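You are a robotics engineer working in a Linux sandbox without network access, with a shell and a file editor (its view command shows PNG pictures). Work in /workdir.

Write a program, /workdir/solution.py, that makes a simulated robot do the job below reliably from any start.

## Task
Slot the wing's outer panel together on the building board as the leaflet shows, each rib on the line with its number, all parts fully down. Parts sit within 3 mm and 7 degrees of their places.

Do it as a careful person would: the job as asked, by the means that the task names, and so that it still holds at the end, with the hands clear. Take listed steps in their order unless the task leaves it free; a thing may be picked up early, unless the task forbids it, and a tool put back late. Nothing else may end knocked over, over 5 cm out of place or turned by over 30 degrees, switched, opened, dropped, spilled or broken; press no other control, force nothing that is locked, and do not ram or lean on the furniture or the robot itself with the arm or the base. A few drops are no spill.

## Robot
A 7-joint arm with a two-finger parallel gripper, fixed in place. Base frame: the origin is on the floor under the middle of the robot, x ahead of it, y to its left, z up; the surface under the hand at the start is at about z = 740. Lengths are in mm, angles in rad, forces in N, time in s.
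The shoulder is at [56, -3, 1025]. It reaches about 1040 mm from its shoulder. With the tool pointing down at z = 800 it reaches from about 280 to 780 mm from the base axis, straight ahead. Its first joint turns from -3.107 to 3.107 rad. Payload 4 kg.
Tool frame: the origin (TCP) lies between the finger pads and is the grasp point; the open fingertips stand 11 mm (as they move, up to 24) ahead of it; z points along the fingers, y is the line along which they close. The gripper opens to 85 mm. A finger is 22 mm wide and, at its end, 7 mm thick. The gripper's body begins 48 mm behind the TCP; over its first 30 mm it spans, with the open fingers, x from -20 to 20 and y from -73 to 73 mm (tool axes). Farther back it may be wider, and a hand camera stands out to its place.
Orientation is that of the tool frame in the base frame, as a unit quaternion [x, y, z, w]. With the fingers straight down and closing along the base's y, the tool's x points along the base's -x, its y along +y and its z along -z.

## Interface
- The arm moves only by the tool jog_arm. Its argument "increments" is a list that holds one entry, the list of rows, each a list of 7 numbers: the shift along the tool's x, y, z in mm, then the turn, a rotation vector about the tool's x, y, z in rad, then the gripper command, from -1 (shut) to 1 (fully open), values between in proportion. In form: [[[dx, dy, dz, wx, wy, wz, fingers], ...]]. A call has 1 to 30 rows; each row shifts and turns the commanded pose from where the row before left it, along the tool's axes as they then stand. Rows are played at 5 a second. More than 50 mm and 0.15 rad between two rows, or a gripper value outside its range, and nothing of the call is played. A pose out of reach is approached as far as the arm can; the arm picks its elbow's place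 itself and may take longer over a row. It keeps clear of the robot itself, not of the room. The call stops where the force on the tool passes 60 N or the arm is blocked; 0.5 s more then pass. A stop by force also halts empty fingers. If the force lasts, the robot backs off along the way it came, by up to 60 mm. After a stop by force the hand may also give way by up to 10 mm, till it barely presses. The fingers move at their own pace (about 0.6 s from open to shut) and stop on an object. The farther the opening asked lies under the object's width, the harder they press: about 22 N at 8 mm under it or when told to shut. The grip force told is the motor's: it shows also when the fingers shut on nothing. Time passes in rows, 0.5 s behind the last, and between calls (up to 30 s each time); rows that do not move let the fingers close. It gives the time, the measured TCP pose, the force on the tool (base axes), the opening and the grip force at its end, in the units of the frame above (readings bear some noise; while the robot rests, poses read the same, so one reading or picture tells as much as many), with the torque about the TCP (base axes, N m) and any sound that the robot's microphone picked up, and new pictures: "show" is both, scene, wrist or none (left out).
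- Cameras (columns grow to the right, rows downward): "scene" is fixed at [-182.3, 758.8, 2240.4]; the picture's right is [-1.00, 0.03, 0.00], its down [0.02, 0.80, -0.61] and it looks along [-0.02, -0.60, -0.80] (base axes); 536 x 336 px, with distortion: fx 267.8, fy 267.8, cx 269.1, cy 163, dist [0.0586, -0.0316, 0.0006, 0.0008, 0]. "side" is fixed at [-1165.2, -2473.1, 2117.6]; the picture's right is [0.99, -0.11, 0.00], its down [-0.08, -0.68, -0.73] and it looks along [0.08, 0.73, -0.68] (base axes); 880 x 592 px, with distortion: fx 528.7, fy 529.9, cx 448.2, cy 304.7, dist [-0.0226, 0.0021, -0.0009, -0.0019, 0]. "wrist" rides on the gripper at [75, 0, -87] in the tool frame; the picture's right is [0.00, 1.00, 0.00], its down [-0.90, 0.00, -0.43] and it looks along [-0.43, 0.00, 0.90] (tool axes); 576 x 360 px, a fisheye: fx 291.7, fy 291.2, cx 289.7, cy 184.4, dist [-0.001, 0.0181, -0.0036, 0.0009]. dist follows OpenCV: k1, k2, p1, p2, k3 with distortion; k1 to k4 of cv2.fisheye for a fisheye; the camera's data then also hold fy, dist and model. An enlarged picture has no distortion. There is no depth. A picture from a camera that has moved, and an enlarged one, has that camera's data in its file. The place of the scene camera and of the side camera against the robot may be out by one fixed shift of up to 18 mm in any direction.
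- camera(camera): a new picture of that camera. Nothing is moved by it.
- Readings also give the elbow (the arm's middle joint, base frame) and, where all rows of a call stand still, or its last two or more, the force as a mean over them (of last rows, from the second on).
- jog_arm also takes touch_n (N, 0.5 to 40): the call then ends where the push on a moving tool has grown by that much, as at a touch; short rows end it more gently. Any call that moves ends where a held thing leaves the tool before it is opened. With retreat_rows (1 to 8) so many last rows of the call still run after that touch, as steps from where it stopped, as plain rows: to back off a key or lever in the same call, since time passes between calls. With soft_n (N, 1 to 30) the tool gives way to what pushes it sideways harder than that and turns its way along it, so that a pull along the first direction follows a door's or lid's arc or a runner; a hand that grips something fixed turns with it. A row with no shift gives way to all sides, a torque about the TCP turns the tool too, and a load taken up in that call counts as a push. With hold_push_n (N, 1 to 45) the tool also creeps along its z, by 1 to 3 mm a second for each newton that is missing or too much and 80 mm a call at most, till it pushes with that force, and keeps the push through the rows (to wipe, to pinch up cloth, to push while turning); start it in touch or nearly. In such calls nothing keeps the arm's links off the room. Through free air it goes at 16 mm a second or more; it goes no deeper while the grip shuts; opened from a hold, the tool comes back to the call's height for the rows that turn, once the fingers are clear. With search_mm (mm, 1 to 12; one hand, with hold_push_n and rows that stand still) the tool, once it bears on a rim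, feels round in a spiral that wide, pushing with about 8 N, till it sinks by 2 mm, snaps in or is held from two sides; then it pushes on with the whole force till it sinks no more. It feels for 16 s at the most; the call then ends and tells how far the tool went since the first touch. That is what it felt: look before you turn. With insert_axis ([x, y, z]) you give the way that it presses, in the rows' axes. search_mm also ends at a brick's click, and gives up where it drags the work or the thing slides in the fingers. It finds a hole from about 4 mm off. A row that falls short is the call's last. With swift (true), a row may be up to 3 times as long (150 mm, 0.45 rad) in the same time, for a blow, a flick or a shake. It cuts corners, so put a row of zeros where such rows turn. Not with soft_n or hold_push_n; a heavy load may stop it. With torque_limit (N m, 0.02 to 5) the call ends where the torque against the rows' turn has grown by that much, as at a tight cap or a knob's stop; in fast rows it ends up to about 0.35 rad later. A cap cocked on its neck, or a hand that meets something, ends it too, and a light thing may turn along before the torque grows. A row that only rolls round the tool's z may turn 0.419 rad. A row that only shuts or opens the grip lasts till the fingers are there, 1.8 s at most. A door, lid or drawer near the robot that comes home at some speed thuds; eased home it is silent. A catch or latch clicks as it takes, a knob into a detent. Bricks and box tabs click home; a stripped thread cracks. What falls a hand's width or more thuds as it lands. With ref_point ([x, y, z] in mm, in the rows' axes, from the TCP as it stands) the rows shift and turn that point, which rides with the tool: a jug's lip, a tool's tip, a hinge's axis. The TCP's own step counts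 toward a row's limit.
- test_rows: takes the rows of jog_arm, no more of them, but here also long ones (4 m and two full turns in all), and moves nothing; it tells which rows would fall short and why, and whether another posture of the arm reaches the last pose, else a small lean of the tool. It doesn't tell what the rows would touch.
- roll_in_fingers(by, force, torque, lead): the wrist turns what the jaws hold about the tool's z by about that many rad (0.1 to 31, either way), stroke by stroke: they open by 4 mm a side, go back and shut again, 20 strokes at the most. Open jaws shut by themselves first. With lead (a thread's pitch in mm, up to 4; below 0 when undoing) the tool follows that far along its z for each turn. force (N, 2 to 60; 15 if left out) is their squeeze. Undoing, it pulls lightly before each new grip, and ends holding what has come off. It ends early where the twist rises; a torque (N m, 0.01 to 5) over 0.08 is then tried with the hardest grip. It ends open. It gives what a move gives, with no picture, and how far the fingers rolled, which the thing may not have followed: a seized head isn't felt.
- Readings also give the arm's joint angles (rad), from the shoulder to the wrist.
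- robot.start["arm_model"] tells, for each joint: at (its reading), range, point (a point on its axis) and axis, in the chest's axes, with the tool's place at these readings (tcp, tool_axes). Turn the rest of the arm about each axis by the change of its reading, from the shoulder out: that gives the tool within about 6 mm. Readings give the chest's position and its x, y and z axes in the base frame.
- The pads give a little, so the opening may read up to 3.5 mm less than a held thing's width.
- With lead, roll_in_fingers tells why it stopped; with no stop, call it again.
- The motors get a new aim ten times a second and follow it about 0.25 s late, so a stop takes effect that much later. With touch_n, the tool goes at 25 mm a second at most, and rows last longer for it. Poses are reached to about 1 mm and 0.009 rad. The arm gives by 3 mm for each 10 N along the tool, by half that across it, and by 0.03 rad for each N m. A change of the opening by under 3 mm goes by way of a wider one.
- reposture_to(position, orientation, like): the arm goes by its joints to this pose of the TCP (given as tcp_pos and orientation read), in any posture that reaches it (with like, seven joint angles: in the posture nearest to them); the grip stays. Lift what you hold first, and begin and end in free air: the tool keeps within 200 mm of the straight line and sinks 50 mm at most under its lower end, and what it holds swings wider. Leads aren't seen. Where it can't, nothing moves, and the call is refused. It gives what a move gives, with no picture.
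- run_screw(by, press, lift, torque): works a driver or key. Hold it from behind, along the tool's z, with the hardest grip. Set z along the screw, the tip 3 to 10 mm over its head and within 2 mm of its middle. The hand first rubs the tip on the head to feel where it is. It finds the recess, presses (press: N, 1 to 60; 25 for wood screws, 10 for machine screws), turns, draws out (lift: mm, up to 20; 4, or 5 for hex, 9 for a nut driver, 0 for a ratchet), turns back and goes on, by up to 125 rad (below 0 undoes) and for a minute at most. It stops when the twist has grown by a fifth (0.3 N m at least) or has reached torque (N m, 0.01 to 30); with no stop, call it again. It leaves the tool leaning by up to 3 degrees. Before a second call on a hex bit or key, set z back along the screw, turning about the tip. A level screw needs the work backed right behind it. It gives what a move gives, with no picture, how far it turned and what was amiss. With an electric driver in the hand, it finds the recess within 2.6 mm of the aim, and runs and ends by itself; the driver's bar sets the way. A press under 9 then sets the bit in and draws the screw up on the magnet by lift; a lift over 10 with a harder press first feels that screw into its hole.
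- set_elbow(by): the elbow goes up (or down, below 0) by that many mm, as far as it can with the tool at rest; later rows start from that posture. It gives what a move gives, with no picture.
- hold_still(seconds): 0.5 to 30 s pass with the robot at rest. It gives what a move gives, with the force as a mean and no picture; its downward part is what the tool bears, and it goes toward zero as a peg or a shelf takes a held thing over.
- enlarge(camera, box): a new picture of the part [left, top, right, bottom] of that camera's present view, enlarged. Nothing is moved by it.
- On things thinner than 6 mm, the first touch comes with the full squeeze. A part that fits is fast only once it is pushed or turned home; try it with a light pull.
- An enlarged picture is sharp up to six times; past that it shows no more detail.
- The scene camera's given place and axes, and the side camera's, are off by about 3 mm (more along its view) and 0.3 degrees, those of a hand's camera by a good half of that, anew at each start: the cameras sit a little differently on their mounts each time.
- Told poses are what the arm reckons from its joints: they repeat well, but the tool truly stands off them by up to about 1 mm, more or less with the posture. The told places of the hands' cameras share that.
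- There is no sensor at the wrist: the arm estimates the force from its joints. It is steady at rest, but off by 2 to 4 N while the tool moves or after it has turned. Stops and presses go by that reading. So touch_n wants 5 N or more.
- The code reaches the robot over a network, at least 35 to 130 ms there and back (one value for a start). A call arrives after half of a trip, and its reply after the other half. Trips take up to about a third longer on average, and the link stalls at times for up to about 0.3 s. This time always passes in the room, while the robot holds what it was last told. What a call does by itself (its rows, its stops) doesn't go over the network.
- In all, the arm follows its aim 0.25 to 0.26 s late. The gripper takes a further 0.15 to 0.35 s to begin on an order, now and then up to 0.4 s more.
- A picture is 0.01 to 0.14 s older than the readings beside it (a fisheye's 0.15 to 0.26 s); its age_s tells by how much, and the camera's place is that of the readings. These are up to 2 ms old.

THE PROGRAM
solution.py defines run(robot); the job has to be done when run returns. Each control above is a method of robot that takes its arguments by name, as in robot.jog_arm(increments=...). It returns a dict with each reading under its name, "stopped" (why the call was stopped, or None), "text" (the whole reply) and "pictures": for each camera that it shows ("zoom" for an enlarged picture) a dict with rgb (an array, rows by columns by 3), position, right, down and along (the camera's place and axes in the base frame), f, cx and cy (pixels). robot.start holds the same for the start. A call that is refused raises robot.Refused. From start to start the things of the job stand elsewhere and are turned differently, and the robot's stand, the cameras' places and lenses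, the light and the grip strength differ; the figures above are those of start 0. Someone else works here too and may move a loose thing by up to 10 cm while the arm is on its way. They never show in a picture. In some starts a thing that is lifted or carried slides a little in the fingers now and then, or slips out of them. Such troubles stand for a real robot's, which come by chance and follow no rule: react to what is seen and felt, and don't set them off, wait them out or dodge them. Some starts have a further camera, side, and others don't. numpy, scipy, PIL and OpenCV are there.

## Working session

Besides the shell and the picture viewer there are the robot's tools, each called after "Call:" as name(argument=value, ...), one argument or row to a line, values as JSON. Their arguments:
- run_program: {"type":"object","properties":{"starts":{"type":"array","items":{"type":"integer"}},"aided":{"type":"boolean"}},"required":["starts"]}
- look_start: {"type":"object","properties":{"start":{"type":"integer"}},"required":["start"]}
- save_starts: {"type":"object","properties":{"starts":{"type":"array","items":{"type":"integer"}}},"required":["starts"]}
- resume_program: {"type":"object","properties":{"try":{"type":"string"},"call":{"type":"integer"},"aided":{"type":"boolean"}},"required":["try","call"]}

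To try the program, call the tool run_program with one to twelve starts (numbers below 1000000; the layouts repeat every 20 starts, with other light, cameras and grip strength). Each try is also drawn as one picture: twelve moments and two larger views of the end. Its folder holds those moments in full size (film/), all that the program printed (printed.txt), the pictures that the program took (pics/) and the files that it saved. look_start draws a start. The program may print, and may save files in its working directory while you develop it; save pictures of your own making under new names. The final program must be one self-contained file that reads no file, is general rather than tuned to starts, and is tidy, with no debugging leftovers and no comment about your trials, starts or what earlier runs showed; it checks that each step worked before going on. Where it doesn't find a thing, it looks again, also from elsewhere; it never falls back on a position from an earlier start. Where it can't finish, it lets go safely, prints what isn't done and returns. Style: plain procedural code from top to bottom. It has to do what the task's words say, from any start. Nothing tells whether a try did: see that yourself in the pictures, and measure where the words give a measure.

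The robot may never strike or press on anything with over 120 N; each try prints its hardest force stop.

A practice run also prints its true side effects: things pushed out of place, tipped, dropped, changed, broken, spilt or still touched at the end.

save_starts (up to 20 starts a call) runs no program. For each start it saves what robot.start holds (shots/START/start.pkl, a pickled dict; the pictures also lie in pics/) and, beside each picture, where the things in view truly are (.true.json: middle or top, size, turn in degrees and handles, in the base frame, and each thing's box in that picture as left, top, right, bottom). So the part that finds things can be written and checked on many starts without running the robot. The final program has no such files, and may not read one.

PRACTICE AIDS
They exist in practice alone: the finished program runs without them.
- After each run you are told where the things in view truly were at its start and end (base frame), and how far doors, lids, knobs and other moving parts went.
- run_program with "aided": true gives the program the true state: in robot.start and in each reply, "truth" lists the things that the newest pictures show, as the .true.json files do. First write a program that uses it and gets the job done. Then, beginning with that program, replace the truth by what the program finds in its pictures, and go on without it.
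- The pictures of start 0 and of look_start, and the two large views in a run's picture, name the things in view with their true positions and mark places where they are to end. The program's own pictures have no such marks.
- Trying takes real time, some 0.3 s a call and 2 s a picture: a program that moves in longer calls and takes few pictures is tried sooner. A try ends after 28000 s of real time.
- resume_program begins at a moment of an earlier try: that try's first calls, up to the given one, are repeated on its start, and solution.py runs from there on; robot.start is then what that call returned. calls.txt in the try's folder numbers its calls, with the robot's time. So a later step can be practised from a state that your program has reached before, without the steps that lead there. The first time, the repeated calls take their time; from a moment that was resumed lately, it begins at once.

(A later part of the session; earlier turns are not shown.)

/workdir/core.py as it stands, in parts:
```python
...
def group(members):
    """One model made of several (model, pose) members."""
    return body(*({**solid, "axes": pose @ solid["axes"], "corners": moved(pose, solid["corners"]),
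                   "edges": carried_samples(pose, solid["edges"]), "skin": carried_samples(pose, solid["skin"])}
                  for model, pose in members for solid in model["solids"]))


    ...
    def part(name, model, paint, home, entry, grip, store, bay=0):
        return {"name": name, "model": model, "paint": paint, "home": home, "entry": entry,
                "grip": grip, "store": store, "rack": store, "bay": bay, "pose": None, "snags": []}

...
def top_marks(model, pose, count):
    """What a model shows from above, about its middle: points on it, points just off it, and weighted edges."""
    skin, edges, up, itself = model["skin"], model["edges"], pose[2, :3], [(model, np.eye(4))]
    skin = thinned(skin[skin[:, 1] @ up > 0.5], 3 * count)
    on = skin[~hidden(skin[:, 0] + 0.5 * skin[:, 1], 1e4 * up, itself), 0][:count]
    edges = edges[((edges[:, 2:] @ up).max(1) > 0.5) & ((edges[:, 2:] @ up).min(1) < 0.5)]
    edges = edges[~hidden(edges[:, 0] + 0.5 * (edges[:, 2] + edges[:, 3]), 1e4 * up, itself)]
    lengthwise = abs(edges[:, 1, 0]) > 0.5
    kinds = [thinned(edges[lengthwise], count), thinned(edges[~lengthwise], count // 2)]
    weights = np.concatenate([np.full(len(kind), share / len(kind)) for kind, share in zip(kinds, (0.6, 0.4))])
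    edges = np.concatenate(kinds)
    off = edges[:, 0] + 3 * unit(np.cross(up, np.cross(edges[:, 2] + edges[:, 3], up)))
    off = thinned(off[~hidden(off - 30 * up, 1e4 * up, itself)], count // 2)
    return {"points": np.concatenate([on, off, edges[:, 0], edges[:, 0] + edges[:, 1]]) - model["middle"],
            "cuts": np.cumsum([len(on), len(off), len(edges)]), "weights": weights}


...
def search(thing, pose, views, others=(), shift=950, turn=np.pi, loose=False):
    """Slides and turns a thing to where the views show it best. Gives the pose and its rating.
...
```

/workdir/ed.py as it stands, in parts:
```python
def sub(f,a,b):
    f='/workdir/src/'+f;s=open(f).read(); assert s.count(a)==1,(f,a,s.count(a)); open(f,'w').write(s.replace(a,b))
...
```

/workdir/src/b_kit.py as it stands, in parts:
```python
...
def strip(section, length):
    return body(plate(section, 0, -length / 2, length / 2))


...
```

```bash
cd /workdir && cat src/g_job.py
```

```text
# ---------------------------------------------------------------- handling the parts

NUDGES = ((0, -1), (0, 1), (-0.8, 0), (0.8, 0), (0, -2), (0, 2), (-1.7, 0), (1.7, 0), (0, 0))  # on the board
DOWN = 1.8  # a part counts as seated when the arm tells that it is less high than this
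TIME_LIMIT = 1800


def home_of(cell, part):
    return cell["board"]["pose"] @ part["home"]


def height_over(cell, target):
    return cell["tool"][2, 3] - target[2, 3]


def holding(cell):
    return abs(cell["reading"]["finger_gap"] - cell["load"]) < 1.2 + 0.15 * cell["load"]


def close_on(cell, width):
    cell["load"] = width
    play(cell, [], gap=max(0, width - 10), rest=4)
    return holding(cell)


def let_go(cell):
    play(cell, [], gap=max(cell["load"], cell["reading"]["finger_gap"]) + 6, rest=4)
    move(cell, cell["aim"] @ frame((0, 0, -35)), pace=15)


def abandon(cell, part, held):
    """Gives up carrying a part. If it is still between the fingers, it is lowered till it touches something."""
    still_held = cell["reading"]["finger_gap"] > cell["gap"] + 1.5
    if still_held:
        move(cell, raised(cell["aim"], TABLE + 26 - cell["aim"][2, 3]), pace=5, touch_n=7)
    was, now = (place_of(part["model"], pose) for pose in (part["pose"], cell["tool"] @ held))
    if norm((now - was)[:2]) > 10:
        spot = now if still_held else (was + now) / 2
        part["pose"] = pose_at(part["model"], (*spot[:2], TABLE + 20, now[3], 0, 0))
    let_go(cell)


def surfaces(cell, but):
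    """Points all over the board, the racks and the parts."""
    board = cell["board"]
    solids = [*shapes(cell, but), (board["model"]["slab"], board["pose"]),
              *((rack_shape(rack), cell["racks"][rack]) for rack in RACK_BLOCKS)]
    return np.concatenate([moved(pose, model[kind][:, 0]) for model, pose in solids for kind in ("skin", "edges")])


def sequel(part, station, skew):
    """What to do with a part that is pinched at this station and rolled by skew in the fingers, and at what cost."""
    model, (along, _, _, _, tip, crosswise) = part["model"], twist(station)
    off_grip, off_balance = abs(along - part["grip"][1]), abs(along - model["balance"])
    askew = 4 * np.sin(2 * skew) ** 2
    if abs(tip) > 0.1:
        return lay_out, askew + 3 + 4 * abs(tip) + 20 * abs(skew)
    if abs(crosswise) > 0.1:
        return put_back, askew + 3
    if abs(skew) < 0.65:
        ready = off_grip < 7 and pads_square(model, skew)
        return (place, askew + off_grip / 15) if ready else (put_back, askew + 2 + off_grip / 30)
    if not slender(model):
        return lay_out, 2 + 6 * abs(skew) + off_balance / 30
    if 1.05 < abs(skew) < 2.1 and off_balance < 7:
        return stand_up, askew + 2 + off_balance / 15
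    return lay_out, askew + 5 + off_balance / 30


def pads_square(model, skew):
    """Whether the pads come to lie flat on the sides of a part that is rolled by skew between them."""
    return abs(np.tan(skew)) < 1 if slender(model) else abs(skew) < 0.16


def stations(part):
    """Frames on a part along whose y the fingers may close.

    The tray may also be taken by its ends, and the servo when it has tipped over onto one of its own.
    """
    (length, width, _), middle = part["model"]["size"], part["model"]["middle"]
    if width > 30:
        options = [frame(turn=(0, 0, yaw)) @ frame((x, 0, 0)) for yaw in (0, np.pi / 2) for x in (0, -10, 10, -18, 18)]
    elif length < 40:
        options = [turn_about(middle, (0, tip, 0)) for tip in np.linspace(-2.2, 2.2, 23)]
    else:
        options = [frame((x, 0, 0)) for x in part["grip"][1] + np.arange(-190, 191, 5)
                   if abs(x - middle[0]) < length / 2 - 3]
    return [station for station in options if abs((part["pose"] @ station)[2, 0]) < 0.45]


def free_pinches(cell, part):
    """The ways to take a part that leave the fingers room, when things lie out of order.

    Each is a cost, the frame on the part that the fingertips go to, the width, the opening to come with,
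    and the sequel. Unless the pads turn a slender part square to them, they must get past its widest points.
    """
    model, pose, (width, _, z) = part["model"], part["pose"], part["grip"]
    clouds = model["edges"][:, 0], moved(inv(pose), surfaces(cell, [part]))
    hovers = [upright((0, 0, 0), 0, pitch) @ frame((0, 0, -55)) for pitch in np.linspace(-0.3, 0.3, 5)]
    for station in stations(part):
        own, around = (cloud[abs((cloud - station[:3, 3]) @ station[:3, 0]) < 12.5] for cloud in clouds)
        for lean in np.linspace(-0.6, 0.6, 13):
            skew = wrapped(place_of(model, pose @ station)[5] - lean)
            then, effort = sequel(part, station, skew)
            turned = station @ frame(turn=(-skew, 0, 0))
            near = moved(inv(turned), own)
            (_, left, bottom), (_, right, top) = near.min(0), near.max(0)
            squares = pads_square(model, skew) and station[1, 1] > 0.5
            widest = min(near[abs(near[:, 1] - side) < 1, 2].max() for side in (left, right))
            least = 0 if squares and slender(model) else top - widest + 1.5
            depth = max(7, top - bottom - z, least) if abs(skew) < 0.65 else min(14, top - bottom)
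            crown = turned @ frame((0, (left + right) / 2, top))
            spot, points = (pose @ crown)[:3, 3], moved(inv(crown), around)
            strain = min(abs(overreach(pose @ crown @ frame((0, 0, -depth)) @ hover)) for hover in hovers)
            effort += 3 * abs(lean) + sum(10 * np.exp(-norm(spot[:2] - snag) ** 2 / 900) for snag in part["snags"])
            gap, asides = width if squares else right - left, abs(points[:, 1])
            for bite, spare in itertools.product(np.clip((5, 10, depth), least, depth), (6, 3)):
                opening, heights = right - left + spare, points[:, 2] + bite
                flanks = opening / 2 + np.interp(heights, (0, 10, 38, 86), (7.5, 15, 20, 60))
                sunk = TABLE - spot[2] + bite * np.cos(lean) + (opening / 2 + 7) * abs(np.sin(lean))
                overlap = heights[(asides > gap / 2 - 2) & (asides < flanks)].max(initial=max(0, sunk - 1))
                if overlap < min(6 if squares else 2, bite - max(least - 0.5, 2 * squares)) and strain < 12:
                    cost = effort + strain + 2 * overlap + 5 * (1 - bite / depth) - spare / 3
                    yield cost, crown @ frame((0, 0, -bite)), gap, opening, then


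def awkwardness(poses):
    """How ill these poses of the tool suit the arm's reach and the turn of its wrist."""
    return sum(abs(overreach(raised(pose, 30))) for pose in poses) + 20 * max(abs(to_polar(pose)[3]) for pose in poses)


def choose_grasp(pinch, width, places):
    """The tool's pose on a part, leaning as little as the reach to these places of the part allows."""
    options = []
    for yaw, pitch in itertools.product((0, np.pi), np.arange(-0.3, 0.31, 0.02)):
        grasp = pinch @ upright((0, 0, 0), yaw, pitch) @ frame((0, 0, -finger_reach(width)))
        options.append((awkwardness([pose @ grasp for pose in places]) + 150 * abs(pitch), grasp))
    return min(options, key=lambda option: option[0])[1]


def squared(held, point):
    """A part's pose in the tool's frame once the pads have shut flat on its sides, at this point of it."""
    along, across = unit(held[:3, 0] * (1, 0, 1)), (0, np.sign(held[1, 1]), 0)
    turn = Rotation.from_matrix(np.c_[along, across, np.cross(along, across)]).as_rotvec()
    return frame(moved(held, point) * (1, 0, 1), turn) @ frame(-point)


def fingertips(part, held):
    """Where the fingertips are on a part that is held by its sides."""
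    return moved(inv(held), (0, 0, finger_reach(part["grip"][0])))


def usual_pinch(part):
    width, x, z = part["grip"]
    return frame((x, 0, z)), width, width + 6


def pick(cell, part, pinch, width, opening, then):
    """Takes hold of a part. Gives its pose in the tool's frame, or None, and what to do with it."""
    model, thickness, places = part["model"], part["grip"][0], [part["pose"]]
    if then is place:
        places.append(home_of(cell, part) @ frame(pinch[:3, 3]) @ inv(pinch))
    target = part["pose"] @ choose_grasp(pinch, width, places)
    hover = target @ frame((0, 0, -35))
    if not move(cell, hover, gap=opening):
        tidy_posture(cell, 0)
        if not go_high(cell, hover):
            return None, None
    for _ in range(2):
        if move(cell, target, pace=5, touch_n=12):
            break
    note("grasp", tw(inv(target) @ cell["tool"])[:3], then.__name__, twist(pinch)[:4], opening)
    if height_over(cell, target) < (2.5 if part["rack"] else 5):
        caught, held = close_on(cell, width), inv(cell["tool"]) @ part["pose"]
        if caught:
            return squared(held, pinch[:3, 3] * (1, 0, 1)) if width == thickness else held, then
        if slender(model) and width != thickness and close_on(cell, thickness):  # the pads have reared it up
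            note("reared", held[2, 2])
            lower_edge = np.array([pinch[0, 3], 0, model["size"][2] * (held[2, 2] > 0)])
            return squared(held, lower_edge), lay_out if held[2, 2] > 0 else put_back
    note("missed", cell["reading"]["finger_gap"])
    play(cell, [], gap=opening, rest=4)
    move(cell, target @ frame((0, 0, -45)), pace=15)
    return None, None


def carry(cell, target):
    """Lifts the held part clear and takes it to the target. True if it has got there."""
    move(cell, raised(cell["aim"], 30), pace=10)
    if holding(cell) and not go_high(cell, target) and holding(cell):
        tidy_posture(cell, 0)
        go_high(cell, target)
    return holding(cell) and norm((cell["tool"] - target)[:3, 3]) < 4


def lower(cell, aim):
    """Steps down towards the aim till the arm lags behind, which means that it bears on something."""
    while True:
        level = max(height_over(cell, aim) - 4.5, -3.5)
        free = move(cell, raised(aim, level), pace=5)
        if not free or height_over(cell, aim) - level > 2.2 or level == -3.5:
            note(" down", level, tw(inv(aim) @ cell["tool"]), cell["reading"]["contact_force"])
            return height_over(cell, aim)


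def seat(cell, target):
    """Lowers the held part. Where it meets something, it is lifted and tried a little aside. Gives its height."""
    aim = target
    height = lowest = lower(cell, aim)
    for nudge in NUDGES:
        if height <= DOWN or not holding(cell):
            break
        lifted, aim = raised(aim, height + 2), frame(cell["board"]["pose"][:3, :2] @ nudge) @ target
        move(cell, lifted, lifted, raised(aim, height + 1.5))
        height = lower(cell, aim)
        if height < lowest - 1.5:
            target, lowest = aim, height
    move(cell, raised(aim, height - 0.5))
    return height


def change_bay(cell, part):
    """Gives a rib the empty bay that is farthest from any other loose part."""
    def room(other):
        return min((norm((other["stand"] - loose["pose"])[:2] @ (25, 0, 0, 1))
                    for loose in contents(cell, None) if loose is not part), default=0)

    other = max([part, *(rib for rib in contents(cell, "board")[1:] if rib["store"] == "ribs")], key=room)
    part["stand"], other["stand"] = other["stand"], part["stand"]


def put_back(cell, part, held):
    """Stands the held part in its rack."""
    if part["store"] == "ribs":
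        change_bay(cell, part)
    target = raised(part["stand"], max(0, -fingertips(part, held)[2])) @ inv(held)
    if carry(cell, reachable(raised(target, 35))):
        seat(cell, reachable(target))
        note("put back", height_over(cell, target))
        part["pose"] = part["stand"]
        let_go(cell)
    else:
        abandon(cell, part, held)


def within_lean(model, pose, held):
    """The pose nearest to this one that the hand can lean far enough to give a held part, down to the same level."""
    fingers, middle = (pose @ inv(held))[:3, 2], moved(pose, model["middle"])
    excess = max(0, np.arctan2(norm(fingers[:2]), -fingers[2]) - 0.7)
    tilted = turn_about(middle, excess * unit(np.cross(fingers, (0, 0, -1)))) @ pose
    tilted = lean_to_reach(raised(tilted @ inv(held), 20), middle) @ tilted
    return raised(tilted, moved(pose, model["corners"])[:, 2].min() - moved(tilted, model["corners"])[:, 2].min())


def lay_out(cell, part, held):
    """Lays the held part where there is room to take it better, so that it tumbles flat or onto its foot.

    That is the middle of the board for the two lower spars, their own bays for the other strips, and else the spine.
    """
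    model, rack = part["model"], cell["racks"]["strips"]
    flat = slender(model) and (abs(held[2, 1]) > 0.3 or held[2, 2] > 0.9)
    site, turns = rack @ frame(SPINE), (0, np.pi)
    if part["store"] == "strips":
        site, turns = cell["board"]["pose"] @ frame((0, REAR / 2, 0)) if flat else part["stand"], (0,)
    poses = [pose_at(model, (*moved(site, (0, 0, model["size"][1 if flat else 2] / 2)), heading(site[:3, 0]) + turn, 0, roll))
             for turn in turns for roll in ((-np.pi / 2, np.pi / 2) if flat else (0,))]
    options = [(pose, within_lean(model, pose, held)) for pose in poses]
    _, pose = min(options, key=lambda pair: 100 * norm(twist(inv(pair[0]) @ pair[1])[3:]) + awkwardness([pair[1] @ inv(held)]))
    target = pose @ inv(held)
    if carry(cell, reachable(raised(target, 40))):
        move(cell, raised(target, lower(cell, target) + 1))
        note("laid", height_over(cell, target), *place_of(model, pose)[4:])
        part["pose"] = pose
        let_go(cell)
    else:
        abandon(cell, part, held)


def draw_back_rack(cell, part):
    """Draws the strips' rack back a little, by the last strip in it, if a part lies between it and the board."""
    rack, cap = cell["racks"]["strips"], cell["parts"][-1]
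    x, y, _ = moved(inv(rack) @ part["pose"], part["model"]["middle"])
    edge = moved(inv(rack) @ cell["board"]["pose"], (0, -64, 0))[1]
    if not (cap["rack"] == "strips" and abs(x) < 200 and 122 < y < edge < 172 and find(cell, cap)):
        return False
    if pick(cell, cap, *usual_pinch(cap), put_back)[0] is None:
        return False
    before = cell["tool"]
    move(cell, frame(max(-33, edge - 190) * rack[:3, 1]) @ cell["aim"], pace=3, touch_n=25)
    note("drawn", edge, (cell["tool"] - before)[:3, 3])
    shift_rack(cell, "strips", frame((cell["tool"] - before)[:3, 3] * (1, 1, 0)))
    let_go(cell)
    find(cell, cap)
    return True


def hemmed_in(cell, part):
    """Whether a part lies against ribs that are still in their rack, and so may come free as they go."""
    middle = moved(part["pose"], part["model"]["middle"])
    return any(abs(moved(inv(rib["pose"]), middle)[1]) < 30 for rib in contents(cell, "ribs") if part["store"] == "ribs")


def way_out(cell, part):
    """A frame in the middle of a fallen part, and how far along its x the part should slide to leave the fingers room.

    One that lies flat goes sideways, away from what is nearest. A strip that can't do so goes
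    lengthwise, so that one of its ends comes to stand free.
    """
    model, pose, length = part["model"], part["pose"], part["model"]["size"][0]
    spot = moved(pose, (model["balance"], *model["middle"][1:]))
    around = surfaces(cell, [part])
    around = around[around[:, 2] > spot[2]]
    track = frame(spot, (0, 0, outward(np.cross(pose[:3, 0], (0, 0, 1)), spot)))
    half, _, top = moved(inv(track) @ pose, model["edges"][abs(model["edges"][:, 0, 0] - model["balance"]) < 8, 0]).max(0)
    x, y, _ = moved(inv(track), around).T
    walls = x[abs(y) < (length / 2 if length > 250 else 18)]
    room = {side: min(side * walls[side * walls > 0], default=99) - half for side in (-1, 1)}
    way = max(room, key=room.get)
    shift = min(max(24 - room[-way], 15), (room[way] - min(room[-way], 24)) / 2) if top < 10 else 0
    if length > 250 and shift < 8:
        track = frame(spot, (0, 0, outward(pose[:3, 0], spot)))
        x, y, _ = moved(inv(track), around).T
        way, shift = min((-1, 1), key=lambda side: np.sum(np.hypot(side * x - length / 2 - 30, y) < 35)), 45
    return raised(track, top), way * shift


def slide_clear(cell, part):
    """Slides a fallen part under the edge of the fingertips to where it can be taken. False if it has no way to go."""
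    track, shift = way_out(cell, part)
    spot, way = track[:3, 3], np.sign(shift)
    note("slide", np.array([0, 0, TABLE]), spot, way, shift)
    if abs(shift) < 3:
        return False
    target = track @ upright((0, 0, 0), 0, 0.35 * way) @ frame((11 * way, 0, -finger_reach(0)))
    target = lean_to_reach(raised(target, 35), spot) @ target
    go_high(cell, raised(target, 35), gap=0)
    height = lower(cell, raised(target, -3)) - 3
    if height < 3:
        pressed, slide = raised(target, height - 2.5), frame(shift * track[:3, 0])
        move(cell, pressed, slide @ pressed, pace=3, touch_n=20)
        part["pose"], part["snags"] = slide @ pose, []
    move(cell, raised(cell["aim"], 35), pace=15)
    for rack in ("strips", "ribs"):  # a rack may have slid along
        for other in contents(cell, rack)[:1]:
            find(cell, other)
    return True


def swing(cell, target):
    """Goes to the target by turning about the wrist."""
    change = twist(inv(cell["aim"] @ frame(WRIST)) @ target @ frame(WRIST))
    return play(cell, [cell["aim"] @ frame(share * change[:3]) @ turn_about(WRIST, share * change[3:])
                       for share in np.linspace(0.05, 1, 20)], rest=1)


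def stand_up(cell, part, held):
    """Uprights a part that lay flat and is held by its top and bottom edges, and puts it back in its rack.

    The hand rolls till the part stands on the lower pad, leaning towards the palm. When the fingers
    ease off it lies down on that pad, and they can shut on its sides.
    """
    model, side = part["model"], np.sign(part["pose"][2, 1])
    _, width, height = model["size"]
    foot = np.array([model["balance"], 0, model["corners"][:, 2].min()])
    level = from_polar(480, to_polar(cell["aim"])[1], TABLE + 330 - SHOULDER[2], 0, 0, 0, 0)
    lean = max(0.22, np.arctan2(width, height) + 0.05, np.arcsin(held[2, 2]) + 0.15)
    if not carry(cell, level):
        abandon(cell, part, held)
        return
    if swing(cell, level @ turn_about(WRIST, (-np.sign(held[1, 2]) * (np.pi / 2 + lean), 0, 0))):
        play(cell, [], gap=np.hypot(width, height) + 3, rest=2)
        close_on(cell, width)
        snap(cell)
    note("flipped", cell["reading"]["finger_gap"], cell["reading"]["joint angles"])
    swing(cell, level)
    cell["load"] = width
    toppled = held @ turn_about(foot + (0, side * width / 2, 0), (-side * np.pi / 2, 0, 0))
    put_back(cell, part, squared(toppled, foot))


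# ---------------------------------------------------------------- building the wing

def over_home(part, held, board_pose):
    """The tool's pose that puts the held part home, tipped a little if the arm can't reach it otherwise."""
    width, x, _ = part["grip"]
    lift = max(0, -moved(part["home"], fingertips(part, held))[2])  # the fingertips may touch the board first
    home = raised(board_pose @ part["home"], lift)
    target = home @ inv(held)
    return lean_to_reach(raised(target, part["entry"]), moved(home, (x, -width / 2, 0))) @ target


def sight_in(cell, part, held):
    """Sees how the part lies in the hand and the board under it. Gives the tool's pose that puts it home, or None."""
    board, (_, x, z) = cell["board"], part["grip"]
    sight = min(105, part["model"]["size"][0] / 2 + 25)
    view = view_of(cell, photograph(cell, moved(cell["tool"], [(-10, -35, 25), (-10, 35, 25), (sight, 0, 25)])))
    slid = [raised(view["tool"] @ held, -slip) for slip in (0, *np.arange(4.5, part["model"]["size"][2] - z - 2, 3))]
    pose, _ = best_fit(part, slid, [view], [], IN_THE_HAND, (x, 0, z))
    note("held", part["name"], tw(inv(view["tool"] @ held) @ pose), _)
    around = [*shapes(cell, [board, part]), (part["model"], pose)]
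    site, agreement = fit(board, board["pose"], [view], around, CALIBRATED, moved(part["home"], (x, 0, 0)))
    note("site", tw(inv(board["pose"] @ part["home"]) @ site @ part["home"]), agreement)
    return over_home(part, inv(view["tool"]) @ pose, site) if agreement > 0.45 else None


def place(cell, part, held):
    """Carries the held part to the board and seats it.

    It is first held over the plain plan beside its place, where its edges show well. A part that feels
    too high from two sightings has likely slid down in the fingers, so it is let go to be looked at.
    """
    inward = np.sign(90 - part["home"][1, 3])
    for aside in ((-20, 12 * inward, 0), (-14, -12 * inward, 0)):
        beside = over_home(part, held, cell["board"]["pose"]) @ frame(aside)
        if not carry(cell, raised(beside, 44 - part["home"][2, 3])):
            trouble(cell, part, "lost")
            abandon(cell, part, held)
            return
        target = sight_in(cell, part, held)
        if target is None:
            put_back(cell, part, held)
            find_board(cell, survey(cell, *FANS[0]))
            return
        move(cell, raised(target, height_over(cell, target)), raised(target, part["entry"]), pace=15)
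        part["pose"] = home_of(cell, part)
        height = seat(cell, target) if holding(cell) else 0
        note("seated", part["name"], height)
        if height <= DOWN or not holding(cell):
            break
    let_go(cell)


def install(cell, part):
    """Fits one part, going back to it a few times if it isn't seen to be in its place."""
    for tries_left in range(8, -1, -1):
        tidy_posture(cell)
        before = part["pose"]
        part["lost"] = cell["reading"]["time"] > TIME_LIMIT or not find(cell, part)
        if part["lost"]:
            return
        if lies_at(part["model"], part["pose"], home_of(cell, part)):
            part["pose"], part["rack"] = home_of(cell, part), "board"
        if part["rack"] == "board" or not tries_left:
            return
        if not lies_at(part["model"], part["pose"], before, 8):
            part["snags"] = part["snags"][-1:]
        ways = list(free_pinches(cell, part)) if contents(cell, None) else [(0, *usual_pinch(part), place)]
        if not ways or len(part["snags"]) >= 2:
            note("no free pinch")
            if not part["rack"] and (draw_back_rack(cell, part) or not hemmed_in(cell, part) and slide_clear(cell, part)):
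                continue
            if not ways:
                return
        _, pinch, *how = min(ways, key=lambda way: way[0])
        held, then = pick(cell, part, pinch, *how)
        part["rack"] = None
        if held is None:
            part["snags"].append((part["pose"] @ pinch)[:2, 3])
        else:
            part["snags"] = []
            then(cell, part, held)


def review(cell):
    """Looks over the whole wing once more. The two lower spars hardly show, but the ribs hold them down."""
    board = cell["board"]
    views = [inspect(cell, board["model"], board["pose"] @ frame((x, 0, 0)), pitch, 0, 0)
             for x, pitch in ((-110, 0.1), (-110, 0.6), (110, 0.6), (110, 0.1))]
    for part in cell["parts"][2:]:
        pose, agreement = fit(part, part["pose"], views, shapes(cell, [part]), SET_DOWN)
        note("review", part["name"], tw(inv(part["pose"]) @ pose), agreement, lies_at(part["model"], pose, part["pose"], 4))
        if agreement < 0.45 or not lies_at(part["model"], pose, part["pose"], 4):
            part["rack"] = None


def run(robot):
    steps = kit()
    cell = {"robot": robot, "gap": 85, "load": 0, "lens error": np.eye(4), "parts": sum(steps, []), "racks": {},
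            "board": {"model": building_board(), "paint": RED, "home": np.eye(4), "rack": "board", "pose": None}}
    take_reading(cell, robot.start)
    reset_aim(cell)
    tidy_posture(cell)
    for step in steps if take_stock(cell) else []:
        for _ in range(3):  # a part that has fallen among others may come free once they are gone
            for part in unfitted(step):
                install(cell, part)
        if unfitted(step):
            break
    if not unfitted(cell["parts"]):
        review(cell)
    go_high(cell, reachable(raised(cell["aim"], 60)))
    left = [part["name"] for part in unfitted(cell["parts"])]
    print("Not fitted: " + ", ".join(left) if left else "All parts are in place.")
```

```bash
cd /workdir && cat src/z_dev.py o4.py dr.py
```

```text
# ---- development hooks
import pickle,time,traceback
np.set_printoptions(suppress=True,precision=1,linewidth=200)
_LOG=open('notes.txt','w');_PICS=[];_FITS=[];_CELL={};_MOVES=[];_READ=[];_LIMIT=1000
def tw(T): return twist(T)*[1,1,1,1e3,1e3,1e3]
def note(*a):
    if not a: return
    print(f'[{len(_PICS)-1}]',*[round(float(x),2) if isinstance(x,(float,np.floating)) else x for x in a],file=_LOG,flush=True)
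def _state(cell): return {p.get('name','board'):(p['pose'],p['rack']) for p in [cell['board'],*cell['parts']]}
_view_of=view_of
def view_of(cell,picture):
    v=_view_of(cell,picture);v['n']=len(_PICS);_CELL['c']=cell
    _PICS.append(dict(pic={**picture,'rgb':cv2.imencode('.png',picture['rgb'])[1]},eye=v['eye'],white=cell['white'],gap=cell['reading']['finger_gap'],tool=v['tool'],time=cell['reading']['time'],
        poses={k:p[0] for k,p in _state(cell).items()},state=_state(cell),lens=cell['lens error'],racks=dict(cell['racks']),more={p['name']:{k:p[k][:] if k=='snags' else p[k] for k in('stand','snags','lost') if k in p} for p in cell['parts']}))
    return v
_fit=fit
def fit(thing,pose,view,*a,**k):
    r=_fit(thing,pose,view,*a,**k)
    for v in view if isinstance(view,list) else [view]: _FITS.append((v['n'],thing.get('name','board' if thing is _CELL['c']['board'] else None),pose,r[0],r[1]))
    return r
_take=take_reading
def take_reading(cell,r):
    _take(cell,r);_READ.append((r['time'],cell['tool'],r['joint angles'],r['finger_gap'],r['contact_force'],r['text'].split('chest axes')[-1].partition('\n')[2][:300]))
    if r['time']>_LIMIT or time.time()>_WALL: raise TimeoutError('dev limit')
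    if r.get('stopped') or 'sound' in r.get('text','') : note('EVENT',r['time'],(r.get('stopped') or '')[:60],r['tcp_pos'],r['finger_gap'],r['contact_force'],{k:v for k,v in r.items() if 'sound' in k or 'hear' in k})
_track=track_aim
def track_aim(cell):
    _MOVES.append((cell['reading']['time'],cell['aim'],cell['tool']));return _track(cell)
def trouble(cell,part,why):
    note('TROUBLE',part['name'],why,cell['reading']['time'],cell['reading']['tcp_pos'],cell['reading']['finger_gap'])
    r=cell['robot'].camera(camera='scene')
    note('TRUTH',[(t['name'],t['centre'],t['yaw'],t['tilt']) for t in r.get('truth',[]) if t['name']==part['name'] or t['tilt']>3])
def snap(cell): view_of(cell,photograph(cell,moved(cell['tool'],[(-30,-50,25),(-30,50,25),(60,0,25),(0,0,-20)])))
class _Dropper:
    def __init__(s,robot): s.r=robot;s.left=None
    def __getattr__(s,k): return getattr(s.r,k)
    def jog_arm(s,increments,**k):
        rows=[list(r) for r in increments[0]]
        if s.left is not None:
            if s.left<len(rows):
                g=rows[0][6];rows=rows[:s.left+3];rows+=[[0]*6+[g] for _ in range(s.left+7-len(rows))]
                for r in rows[s.left:s.left+3]: r[6]=min(1,(_CELL['c']['load']+10)/42.5-1)
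                note('DROP');s.left=None
            else: s.left-=len(rows)
        return s.r.jog_arm(increments=[rows],**k)
_MODE='drops';_LIMIT=6900;_WALL=time.time()+27*60
_install=install;_place=place
def place(cell,part,held):
    if part.get('drops'):
        part['drops']-=1;cell['robot'].left=int(_RNG.integers(3,13))
    elif part.get('dry'):
        put_back(cell,part,held);note('RESULT',part['name'],'ok');raise StopIteration
    _place(cell,part,held)
_carry=carry
def carry(cell,target):
    r=_carry(cell,target)
    if cell['robot'].left is not None and r: cell['robot'].left=0;play(cell,[],rest=2);return False
    cell['robot'].left=None;return r
def _all_steps(robot):
    global TIME_LIMIT
    steps=kit()
    cell={"robot":robot,"gap":85,"load":0,"lens error":np.eye(4),"parts":sum(steps,[]),"racks":{},
          "board":{"model":building_board(),"paint":RED,"home":np.eye(4),"rack":"board","pose":None}}
    take_reading(cell,robot.start);reset_aim(cell);tidy_posture(cell);take_stock(cell);P=cell['parts']
    kind=_RNG.integers(3);note('kind',kind)
    for part in P[14:17] if kind==0 else [P[15+(kind==1)]]:
        part.update(drops=2 if kind==0 else 1,dry=True);TIME_LIMIT=cell['reading']['time']+400
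        try: install(cell,part);note('RESULT',part['name'],'FAILED')
        except StopIteration: part['rack']=part['store']
        part['dry']=False
    for part in P[:14]: part['drops']=1+(kind==1 and part['store']=='strips')
    for step in steps:
        for _ in range(3):
            for part in unfitted(step): TIME_LIMIT=cell['reading']['time']+400;install(cell,part)
        for part in unfitted(step): note('RESULT',part['name'],'FAILED')
        if unfitted(step): break
def _moved(cell,part):
    n=part['name'];a=_RNG.uniform(0,6.3);d=_RNG.uniform(40,100)
    ch=frame((d*np.cos(a),d*np.sin(a),0))@turn_about(part['pose'][:3,3],(0,0,_RNG.uniform(-.3,.3)))
    if not part.get('fooled') and part['rack']:
        part['fooled']=True
        if n in('rear spar','rib 2','rib 8','rib 10','brace','servo tray','servo','thin spar cap'): shift_rack(cell,part['rack'],ch);note('FOOL',n,d)
        if n in('rib 3','top spar'):
            note('FOOL board',d)
            for t in contents(cell,'board'): t['pose']=frame((30,-15,0))@t['pose']
    _install(cell,part)
_run=run
def run(robot):
    global _RNG,install
    t=time.process_time();_RNG=np.random.default_rng(int(robot.start['pictures']['wrist']['rgb'].sum()))
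    if _MODE=='moved': install=_moved
    try:(_all_steps if _MODE=='drops' else _run)(_Dropper(robot))
    except TimeoutError: note('limit')
    except Exception: note(traceback.format_exc());print('CRASH')
    note('cpu',time.process_time()-t)
    pickle.dump((_PICS,_FITS),open('log.pkl','wb'));pickle.dump(_MOVES,open('moves.pkl','wb'));pickle.dump(_READ,open('read.pkl','wb'))
from show import *
from multiprocessing import Pool
import io,contextlib
def mkcell(e,P=None):
    c={'parts':sum(kit(),[]),'board':{'model':building_board(),'paint':RED,'home':np.eye(4)},'reading':{'time':0}}
    for t in things(c): t['pose'],t['rack']=e['state'][t.get('name','board')]
    if 'racks' in e:
        c['racks']=e['racks']
        for p in c['parts']: p.update(e['more'][p['name']])
    elif P:
        S=[q for q in P if all(p is not None for p,_ in q['state'].values())][0]['state']
        c['racks']={'strips':S['main spar'][0],'brace':S['brace'][0],'tray':S['servo tray'][0],'servo':S['servo'][0],'ribs':np.mean([S[f'rib {k}'][0] for k in range(1,11)],0)}
        for q in P:
            r=[k for k,(p,r) in q['state'].items() if r=='ribs' and p is not None]
            if r: ch=q['state'][r[-1]][0]@inv(S[r[-1]][0])
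            if q is e: break
        c['racks']['ribs']=ch@c['racks']['ribs']
        for p in c['parts']: p['stand']=(ch if p['store']=='ribs' else np.eye(4))@S[p['name']][0]
    return c
def one(a):
    run,n,name,*g=a.split(':');n=int(n);P,F=load(run);c=mkcell(P[n],P);part=[p for p in c['parts'] if p['name']==name][0]
    it=iter([getview(P[k]) for k in (n-2,n-1,n)]);core.inspect=lambda *a:next(it)
    fs=[f for f in F if f[0]==n];guess=fs[0][2] if fs else part['pose']
    if g: guess=pose_at(part['model'],np.array(eval(g[0]))/(1,1,1,57.3,57.3,57.3))
    o=io.StringIO();t0=time.time()
    with contextlib.redirect_stdout(o): ok=study(c,part,guess)
    s=a+' '+' '.join(o.getvalue().split('studied')[1].split())
    s+=f" {time.time()-t0:.0f}s"
    if ok:
        t1=time.time();W=sorted(free_pinches(c,part),key=lambda w:w[0])
        for w in W[:1]: s+=f'\n     c{w[0]:.1f} {twist(w[1]).round(1)} w{w[2]:.1f} o{w[3]:.1f} {w[4].__name__} {len(W)} {time.time()-t1:.1f}s'
    if ok:
        s+=f' way {way_out(c,part)[1]:.0f}'
        if W and W[0][4] is lay_out:
            held=inv(choose_grasp(W[0][1],W[0][2],[part['pose']]))
            if W[0][2]==part['grip'][0]: held=squared(held,W[0][1][:3,3]*(1,0,1))
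            T=[];core.carry=lambda c,t:T.append(t);core.abandon=lambda *a:0;lay_out(c,part,held)
            s+=f' lay {to_polar(T[0]).round(2).tolist()} part {place_of(part["model"],raised(T[0],-40)@held)[2:].round(2).tolist()}'
    return s
if __name__=='__main__':
    with Pool(2) as p: print('\n'.join(p.map(one,sys.argv[1:],1)))
import re,sys,glob
def nums(s): return [float(x) for x in s.split()]
for d in sorted(glob.glob(f'runs/{sys.argv[1]}*'),key=lambda x:int(x.split('start')[1])):
    o=[];print('==',d[5:],open(d+'/printed.txt').read().strip()[:60]);tr=False
    for l in open(d+'/notes.txt'):
        m=re.match(r'\[(\d+)\] (\w+) ?(.*)',l)
        if not m: continue
        n,k,r=m.groups();B=re.findall(r'\[([^\[\]]*)\]',r)
        if k=='see':
            if tr: print('  ',' '.join(o))
            o=[f'[{n}]'+r.split('[')[0].strip()+':'];tr=False
        if k=='DROP': o.append('DROP');tr=True
        if k=='study':
            tr=True
            if max(nums(B[0]))<35:pass
        if k=='studied': v=nums(B[0]);o.append(f'[{n}]S(z{v[2]:.0f} p{v[4]:.0f} r{v[5]:.0f} a{r.split()[-2]})')
        if k=='hunt': o.append('hunt'+r.split()[-1])
        if k=='grasp' and tr: v=nums(B[1]);o.append(f'G(short{-nums(B[0])[2]:.1f} {r.split("]")[1].split()[0]} x{v[0]:.0f} z{v[2]:.0f} sk{v[3]})')
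        if k in('missed','flipped'): o.append(f'[{n}]'+k+r.split()[0]);tr=True
        if k=='no': o.append('nofree');tr=True
        if k=='slide': o.append(f'[{n}]SLIDE(h{nums(B[1])[2]-nums(B[0])[2]:.0f},'+','.join(f'{float(x):.0f}' for x in r.split()[-2:])+')');tr=True
        if k=='TROUBLE': o.append('lost' if 'lost' in r else '?');tr=True
        if k=='locate' and tr: o.append('follow'+r.split()[-1])
        if k=='cpu': o.append(f'END[{n}]');tr=True
        if k=='laid': o.append('laid'+r)
        if k=='claimed': o.append('claimed '+r)
        if k=='put': o.append('put'+r.split()[-1])
        if k=='seated' and (tr or abs(float(r.split()[-1]))>1.8): o.append('seat'+r.split()[-1]);tr=True
        if k=='RESULT': o.append('=> '+re.sub(r'\s+',' ',r));tr=True
        if k=='EVENT' and 'left' in r: o.append('L');tr=True
        if k in('Traceback','refused','limit'): o.append(k);tr=True
    if tr: print('  ',' '.join(o))
```

```bash
cd /workdir && cat > lint.py <<'E'
import symtable,builtins,sys,ast
src=open(sys.argv[1]).read();top=symtable.symtable(src,'s','exec')
G={s.get_name() for s in top.get_symbols() if s.is_assigned() or s.is_imported() or s.is_namespace()}|set(dir(builtins))
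used=set()
def free(t): 
    r=set()
    for c in t.get_children(): r|=set(c.get_frees())|free(c)
    return r
def walk(t):
    for s in t.get_symbols():
        if s.is_global() and s.is_referenced():
            used.add(s.get_name())
            if s.get_name() not in G: print('undefined',t.get_name(),s.get_name())
        if t is not top and s.is_local() and not s.is_referenced() and s.get_name() not in free(t) and s.get_name() not in('_','.0'): print('unused',t.get_name(),s.get_name())
    for c in t.get_children(): walk(c)
walk(top)
print('unused globals',sorted(G-set(dir(builtins))-used))
E
python3 - <<'E'
from ed import *
sub('d_search.py','share / len(kind))','share / max(1, len(kind)))')
sub('g_job.py','slide @ pose, []','slide @ part["pose"], []')
E
./build.sh && python3 lint.py core.py; grep -n "weights = " src/d_search.py; nproc
time OMP_NUM_THREADS=1 python3 o4.py "029_start126:43:servo" "029_start130:59:servo" "029_start132:35:servo" "029_start131:67:servo" "029_start130:46:servo" "029_start125:40:servo" "029_start127:30:servo tray" "029_start127:68:rear spar" "029_start132:73:main spar" "029_start131:76:main spar" "029_start124:52:trailing edge" "029_start129:63:trailing edge" "029_start133:72:leading edge" "029_start129:48:leading edge" "029_start140:83:leading edge" "028_start121:51:rib 3"
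```

```text
unused slot middle
unused building_board apart
unused building_board height
unused building_board end
unused building_board stop
unused make_view red
unused best_fit thing
unused best_fit how
unused search others
unused go_high safe
unused shapes but
unused contents rack
unused mismatch error
unused find_ribs clues
unused find_ribs shifts
unused lookalikes part
unused likely_poses x
unused likely_poses y
unused likely_poses tilts
unused hunt views
unused hunt distance
unused hunt x
unused hunt y
unused hunt others
undefined find trouble
unused stations middle
unused lay_out site
unused way_out half
unused way_out walls
unused swing change
undefined stand_up snap
undefined place trouble
unused review board
unused globals ['run']
16:    weights = np.concatenate([np.full(len(kind), share / max(1, len(kind))) for kind, share in zip(kinds, (0.6, 0.4))])
2
029_start126:43:servo [383.07 344.29 755.07 172.99 71.62 -0.24] 0.7 0 72s
     c4.2 [ 0.9 -0.  15.2  0.  -0.8  0. ] w12.0 o18.0 lay_out 553 0.2s way -15 lay [471.88, 1.46, -205.95, 0.91, 0.0, -0.7, 0.0] part [761.1, -0.77, 0.1, 0.0]
029_start130:59:servo [538.47 425.25 763.9 107.4 87.65 -32.45] 0.3 0 70s
029_start132:35:servo [ 563.55 -71.73 761.09 -178.28 39.42 149.32] 0.76 0 70s
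     c13.5 [-6.2  0.2 13.2 -0.  -2.  -0. ] w12.0 o19.0 lay_out 276 0.2s way 0 lay [404.69, 0.74, -196.04, 0.66, 0.22, 0.49, -0.05] part [761.87, 2.74, 1.36, 1.23]
029_start131:67:servo [ 520.88 268.39 753.62 3.87 13.71 -101.26] 0.64 0 66s way -4
029_start130:46:servo [639.67 209.49 745.6 -24.16 0.32 -90.93] 0.61 0 68s
     c0.1 [ 0.   6.2 16.1  1.6  0.   0. ] w30.1 o36.1 stand_up 466 0.2s way -15
029_start125:40:servo [369.12 481.17 770.56 114.72 -0.15 -0.11] 0.74 0 49s
     c-2.0 [ 0.  -0.  18.5  0.   0.   0. ] w12.0 o18.0 place 368 0.1s way 0
029_start127:30:servo tray [594.95 263.66 743.37 0.93 2.4 -3.63] 0.93 0 5s way 4
029_start127:68:rear spar [296.08 430.45 758.43 -45.63 -0.01 86.17] 0.88 0 6s
     c9.1 [180.   -2.4   5.8  -1.5   0.    0. ] w12.2 o18.2 lay_out 180 0.6s way -45 lay [646.54, 0.76, -205.95, -1.55, 0.07, 0.0, -0.0] part [756.82, -0.79, 0.0, 1.57]
029_start132:73:main spar [520.88 254.41 763.24 -90.16 -0.04 0.49] 0.74 0 6s
     c-2.0 [ 0.  -0.1  3.  -0.   0.   0. ] w4.0 o10.2 place 4302 0.9s way 19
029_start131:76:main spar [291.61 525.17 742.28 -43.2 0.16 91.78] 0.78 0 6s way -45
029_start124:52:trailing edge [ 265.84 425.07 751.52 -45.04 0.11 -109.4 ] 0.86 0 27s way 45
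029_start129:63:trailing edge [ 385.92 606.07 761.71 -48.87 -0.12 -165.89] 0.85 0 5s
     c17.1 [0.  0.8 7.  2.8 0.  0. ] w23.9 o29.9 lay_out 460 0.7s way -45 lay [499.95, 1.24, -175.92, 1.14, -0.36, -0.16, -0.03] part [788.89, -0.76, -0.16, -2.43]
029_start133:72:leading edge [ 92.45 460.78 758.26 133.18 -1.1 64.89] 0.85 0 27s
     c5.1 [ 0.  -2.3 -0.  -0.6  0.   0. ] w11.8 o17.8 put_back 3636 0.7s way -15
029_start129:48:leading edge [308.78 525.07 759.7 -43.1 0.04 -88.5 ] 0.96 0 6s
     c17.5 [-150.     2.6    6.3    1.6    0.     0. ] w13.0 o16.0 lay_out 15 0.6s way -45 lay [535.93, 1.54, -201.06, 0.82, -0.55, -0.13, -0.04] part [785.96, -0.78, -0.14, -1.09]
029_start140:83:leading edge [492.53 56.29 759.98 -89.98 -0.11 -90.34] 0.91 0 5s way -45
028_start121:51:rib 3 [662.01 358.63 755.47 36.65 0.01 -89.45] 0.77 0 9s
     c5.0 [90.   1.6  8.7  1.6  0.   0. ] w17.4 o23.4 lay_out 300 0.3s way 11 lay [507.33, 1.2, -215.59, 1.19, -0.01, 0.1, 0.0] part [746.59, 2.39, 0.0, -1.57]
real	4m20.921s
user	8m18.103s
sys	0m11.183s
```

```bash
cd /workdir; ls runs | sed 's/_start.*//' | uniq -c | tail -20 | tr '\n' ' '; echo; for f in runs/0{1,2}*/notes.txt; do if ! grep -q DROP $f; then grep -H "TROUBLE.*lost" $f | head -3 | cut -c1-150; fi; done
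```

```text
     12 010      12 011       2 012       4 013       6 014      12 015       1 016       8 017       1 018       1 019       1 020       1 021       1 022       1 023       3 024       1 025      12 026       1 027       4 028      12 029 
runs/010_start1/notes.txt:[21] TROUBLE trailing edge lost in lift 243.0 [300.7, 460.3, 792.0] [300.16 459.42 752.43   0.    -0.    -0.75] "time: 243.0
runs/010_start10/notes.txt:[21] TROUBLE trailing edge lost in lift 264.9 [182.7, 510.2, 788.6] [182.01 509.74 752.28  -0.     0.    -0.75] "time: 264.
runs/010_start11/notes.txt:[21] TROUBLE trailing edge lost in lift 256.2 [259.6, 493.4, 807.9] [259.19 492.81 751.1   -0.01   0.    -0.76] "time: 256.
runs/010_start11/notes.txt:[34] TROUBLE rib 4 lost in carry 506.8 [475.1, 515.2, 844.5] [538.81 380.08 745.52  -0.    -0.     0.82] "time: 506.8\ntcp_
runs/010_start11/notes.txt:[42] TROUBLE rib 7 lost in carry 648.5 [404.0, 561.6, 828.4] [668.58 258.3  745.37   0.01   0.     0.84] "time: 648.5\ntcp_
runs/010_start7/notes.txt:[21] TROUBLE trailing edge lost in lift 268.2 [301.5, 477.5, 794.9] [301.04 477.15 752.05  -0.     0.    -0.79] "time: 268.2
runs/010_start9/notes.txt:[18] TROUBLE leading edge lost in lift 219.9 [193.5, 439.1, 810.0] [192.57 439.02 751.92  -0.     0.    -0.79] "time: 219.9\
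runs/010_start9/notes.txt:[22] TROUBLE trailing edge lost in lift 283.9 [229.9, 477.5, 793.3] [230.12 476.44 752.    -0.     0.    -0.79] "time: 283.9
runs/010_start9/notes.txt:[47] TROUBLE rib 8 lost in lift 538.2 [558.9, 363.9, 809.0] [542.66 345.84 746.01  -0.    -0.     0.84] "time: 538.2\ntcp_po
runs/011_start19/notes.txt:[100] TROUBLE rib 6 lost 2256.1 [536.2, 205.7, 832.2] [509.9 205.3 764.2]
runs/011_start19/notes.txt:[149] TROUBLE rib 8 lost 3581.3 [524.9, 116.7, 844.4] [509.  125.1 764.6]
runs/011_start19/notes.txt:[198] TROUBLE rib 10 lost 4903.7 [520.9, 33.1, 831.9] [509.9  45.8 764.5]
runs/011_start9/notes.txt:[26] TROUBLE trailing edge lost 256.4 [243.1, 490.3, 848.5] [229.8 476.  752.1]
runs/011_start9/notes.txt:[35] TROUBLE rib 3 lost 368.4 [643.6, 292.5, 834.8] [625.9 271.4 746. ]
runs/011_start9/notes.txt:[52] TROUBLE rib 5 lost 748.3 [311.0, 566.7, 831.0] [294.9 571.3 760.7]
runs/015_start11/notes.txt:[61] TROUBLE rib 10 lost 553.9 [481.6, 457.4, 830.9] 0.0
runs/015_start15/notes.txt:[54] TROUBLE rib 9 lost 450.0 [723.1, 252.7, 808.9] 0.0
runs/015_start15/notes.txt:[67] TROUBLE servo lost 588.8 [421.8, 380.9, 845.0] 1.9
runs/015_start18/notes.txt:[48] TROUBLE rib 8 lost 417.3 [561.8, 221.3, 809.2] 0.0
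runs/015_start35/notes.txt:[42] TROUBLE rib 6 lost 364.0 [618.1, 342.1, 808.0] 0.0
runs/015_start35/notes.txt:[55] TROUBLE rib 10 lost 483.4 [639.8, 323.9, 808.7] 0.0
runs/015_start37/notes.txt:[24] TROUBLE trailing edge lost 195.1 [394.5, 476.1, 845.8] 12.1
runs/015_start51/notes.txt:[40] TROUBLE rib 5 lost 397.1 [654.0, 371.8, 845.1] 0.0
runs/015_start9/notes.txt:[45] TROUBLE rib 7 lost 403.4 [395.5, 494.2, 844.1] 0.0
runs/015_start9/notes.txt:[77] TROUBLE thin spar cap lost 688.2 [177.5, 422.9, 804.3] 0.0
runs/024_start74/notes.txt:[30] TROUBLE trailing edge lost 221.5 [478.7, 621.2, 846.0] 11.9
runs/024_start78/notes.txt:[40] TROUBLE rib 2 lost 290.0 [572.9, 344.6, 844.8] 0.0
runs/026_start101/notes.txt:[34] TROUBLE rib 2 lost 259.6 [650.6, 378.3, 844.1] 0.0
runs/026_start101/notes.txt:[69] TROUBLE rib 5 lost 537.0 [442.5, 533.1, 844.3] 0.0
runs/026_start102/notes.txt:[55] TROUBLE rib 8 lost 444.1 [500.9, -132.0, 808.6] 0.0
runs/026_start103/notes.txt:[27] TROUBLE trailing edge lost 216.7 [305.2, 667.2, 822.5] 12.0
runs/026_start103/notes.txt:[64] TROUBLE rib 7 lost 624.8 [406.4, 430.3, 845.0] 0.0
runs/026_start106/notes.txt:[61] TROUBLE brace lost 534.0 [409.4, 301.7, 845.2] 0.0
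runs/026_start108/notes.txt:[27] TROUBLE trailing edge lost 207.1 [479.2, 693.2, 834.1] 12.0
runs/026_start110/notes.txt:[54] TROUBLE rib 8 lost 487.3 [361.4, 512.3, 844.7] 0.0
runs/026_start112/notes.txt:[31] TROUBLE rib 1 lost 233.5 [567.9, 160.6, 845.3] 0.0
```

```bash
cd /workdir && grep -n '"trailing edge"\|"leading edge"\|"thin spar cap"\|"top spar"\|part(f"rib\|part("brace\|part("servo' src_015/b_kit.py src_026/b_kit.py | cut -c1-190; echo; for f in runs/0{15,24,26}*/notes.txt; do grep -H "held" $f | python3 -c "
import sys,re
for l in sys.stdin:
    m=re.search(r'held (.*?) \[(.*?)\]',l)
    if m:
        v=[float(x) for x in m.group(2).split()]
        if abs(v[2])>1.8 or abs(v[4])>25: print(l.strip()[5:130])
"; done | head -50
```

```text
src_015/b_kit.py:99:            [part("leading edge", strip(nose, 391), WOOD, LEADING, 14, (10, 0, 1), "strips", 45),
src_015/b_kit.py:100:             part("trailing edge", strip(wedge, 391), WOOD, TRAILING, 14, (22, 0, -1), "strips", 97)],
src_015/b_kit.py:101:            [part(f"rib {k + 1}", rib(k + 1), WOOD, frame((x, -0.4, 0), (0, 0, np.pi / 2)), 21, (3, 25, 8), "ribs")
src_015/b_kit.py:103:            [part("brace", brace(), GREEN, frame((-140, 13.8, 13)), 19, (3, -20, 7), "brace")],
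src_015/b_kit.py:104:            [part("servo tray", tray(), ORANGE, frame((40, 35.6, 20.5)), 10, (38, 0, -4), "tray")],
src_015/b_kit.py:105:            [part("servo", servo(), BLUE, frame((40, 35.8, 7.5)), 18, (12, 0, 17.5), "servo")],
src_015/b_kit.py:106:            [part("top spar", top, BLUE, frame((0, 0, 23)), 12, (6, 0, -2), "strips", 124),
src_015/b_kit.py:107:             part("thin spar cap", cap, BROWN, frame((0, REAR - 0.2, 16.5)), 12, (5, 0, -2), "strips", 22)]]
src_026/b_kit.py:101:            [part("leading edge", strip(nose, 391), WOOD, LEADING, 14, (10, 0, 1), "strips", 45),
src_026/b_kit.py:102:             part("trailing edge", strip(wedge, 391), WOOD, TRAILING, 14, (22, 0, -1), "strips", 97)],
src_026/b_kit.py:103:            [part(f"rib {k + 1}", rib(k + 1), WOOD, frame((x, -0.4, 0), (0, 0, np.pi / 2)), 21, (3, 25, 8), "ribs")
src_026/b_kit.py:105:            [part("brace", brace(), GREEN, frame((-140, 13.8, 13)), 19, (3, -20, 7), "brace")],
src_026/b_kit.py:106:            [part("servo tray", tray(), ORANGE, frame((40, 35.6, 20.5)), 10, (38, 0, -4), "tray")],
src_026/b_kit.py:107:            [part("servo", servo(), BLUE, frame((40, 35.8, 7.5)), 18, (12, 0, 17.5), "servo")],
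src_026/b_kit.py:108:            [part("top spar", top, BLUE, frame((0, 0, 23)), 12, (6, 0, -2), "strips", 124),
src_026/b_kit.py:109:             part("thin spar cap", cap, BROWN, frame((0, REAR - 0.2, 16.5)), 12, (5, 0, -2), "strips", 22)]]

015_start19/notes.txt:[61] held servo tray [-1.   0.1 -2.9 -1.2 -2.2 -1.3] 1.0Traceback (most recent call last):
  File "<string>", line 6, in <module>
    v=[float(x) for x in m.group(2).split()]
       ~~~~~^^^
ValueError: could not convert string to float: '421.8,'
Traceback (most recent call last):
  File "<string>", line 6, in <module>
    v=[float(x) for x in m.group(2).split()]
       ~~~~~^^^
ValueError: could not convert string to float: '394.5,'
Traceback (most recent call last):
  File "<string>", line 6, in <module>
    v=[float(x) for x in m.group(2).split()]
       ~~~~~^^^
ValueError: could not convert string to float: '654.0,'
Traceback (most recent call last):
  File "<string>", line 6, in <module>
    v=[float(x) for x in m.group(2).split()]
       ~~~~~^^^
ValueError: could not convert string to float: '395.5,'
Traceback (most recent call last):
  File "<string>", line 6, in <module>
    v=[float(x) for x in m.group(2).split()]
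       ~~~~~^^^
ValueError: could not convert string to float: '478.7,'
Traceback (most recent call last):
  File "<string>", line 6, in <module>
    v=[float(x) for x in m.group(2).split()]
       ~~~~~^^^
ValueError: could not convert string to float: '572.9,'
Traceback (most recent call last):
  File "<string>", line 6, in <module>
    v=[float(x) for x in m.group(2).split()]
       ~~~~~^^^
ValueError: could not convert string to float: '650.6,'
Traceback (most recent call last):
  File "<string>", line 6, in <module>
    v=[float(x) for x in m.group(2).split()]
       ~~~~~^^^
ValueError: could not convert string to float: '305.2,'
Traceback (most recent call last):
  File "<string>", line 6, in <module>
    v=[float(x) for x in m.group(2).split()]
       ~~~~~^^^
ValueError: could not convert string to float: '409.4,'
Traceback (most recent call last):
  File "<string>", line 6, in <module>
    v=[float(x) for x in m.group(2).split()]
       ~~~~~^^^
ValueError: could not convert string to float: '479.2,'
Traceback (most recent call last):
  File "<string>", line 6, in <module>
    v=[float(x) for x in m.group(2).split()]
       ~~~~~^^^
ValueError: could not convert string to float: '361.4,'
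Traceback (most recent call last):
  File "<string>", line 6, in <module>
    v=[float(x) for x in m.group(2).split()]
       ~~~~~^^^
ValueError: could not convert string to float: '567.9,'
```

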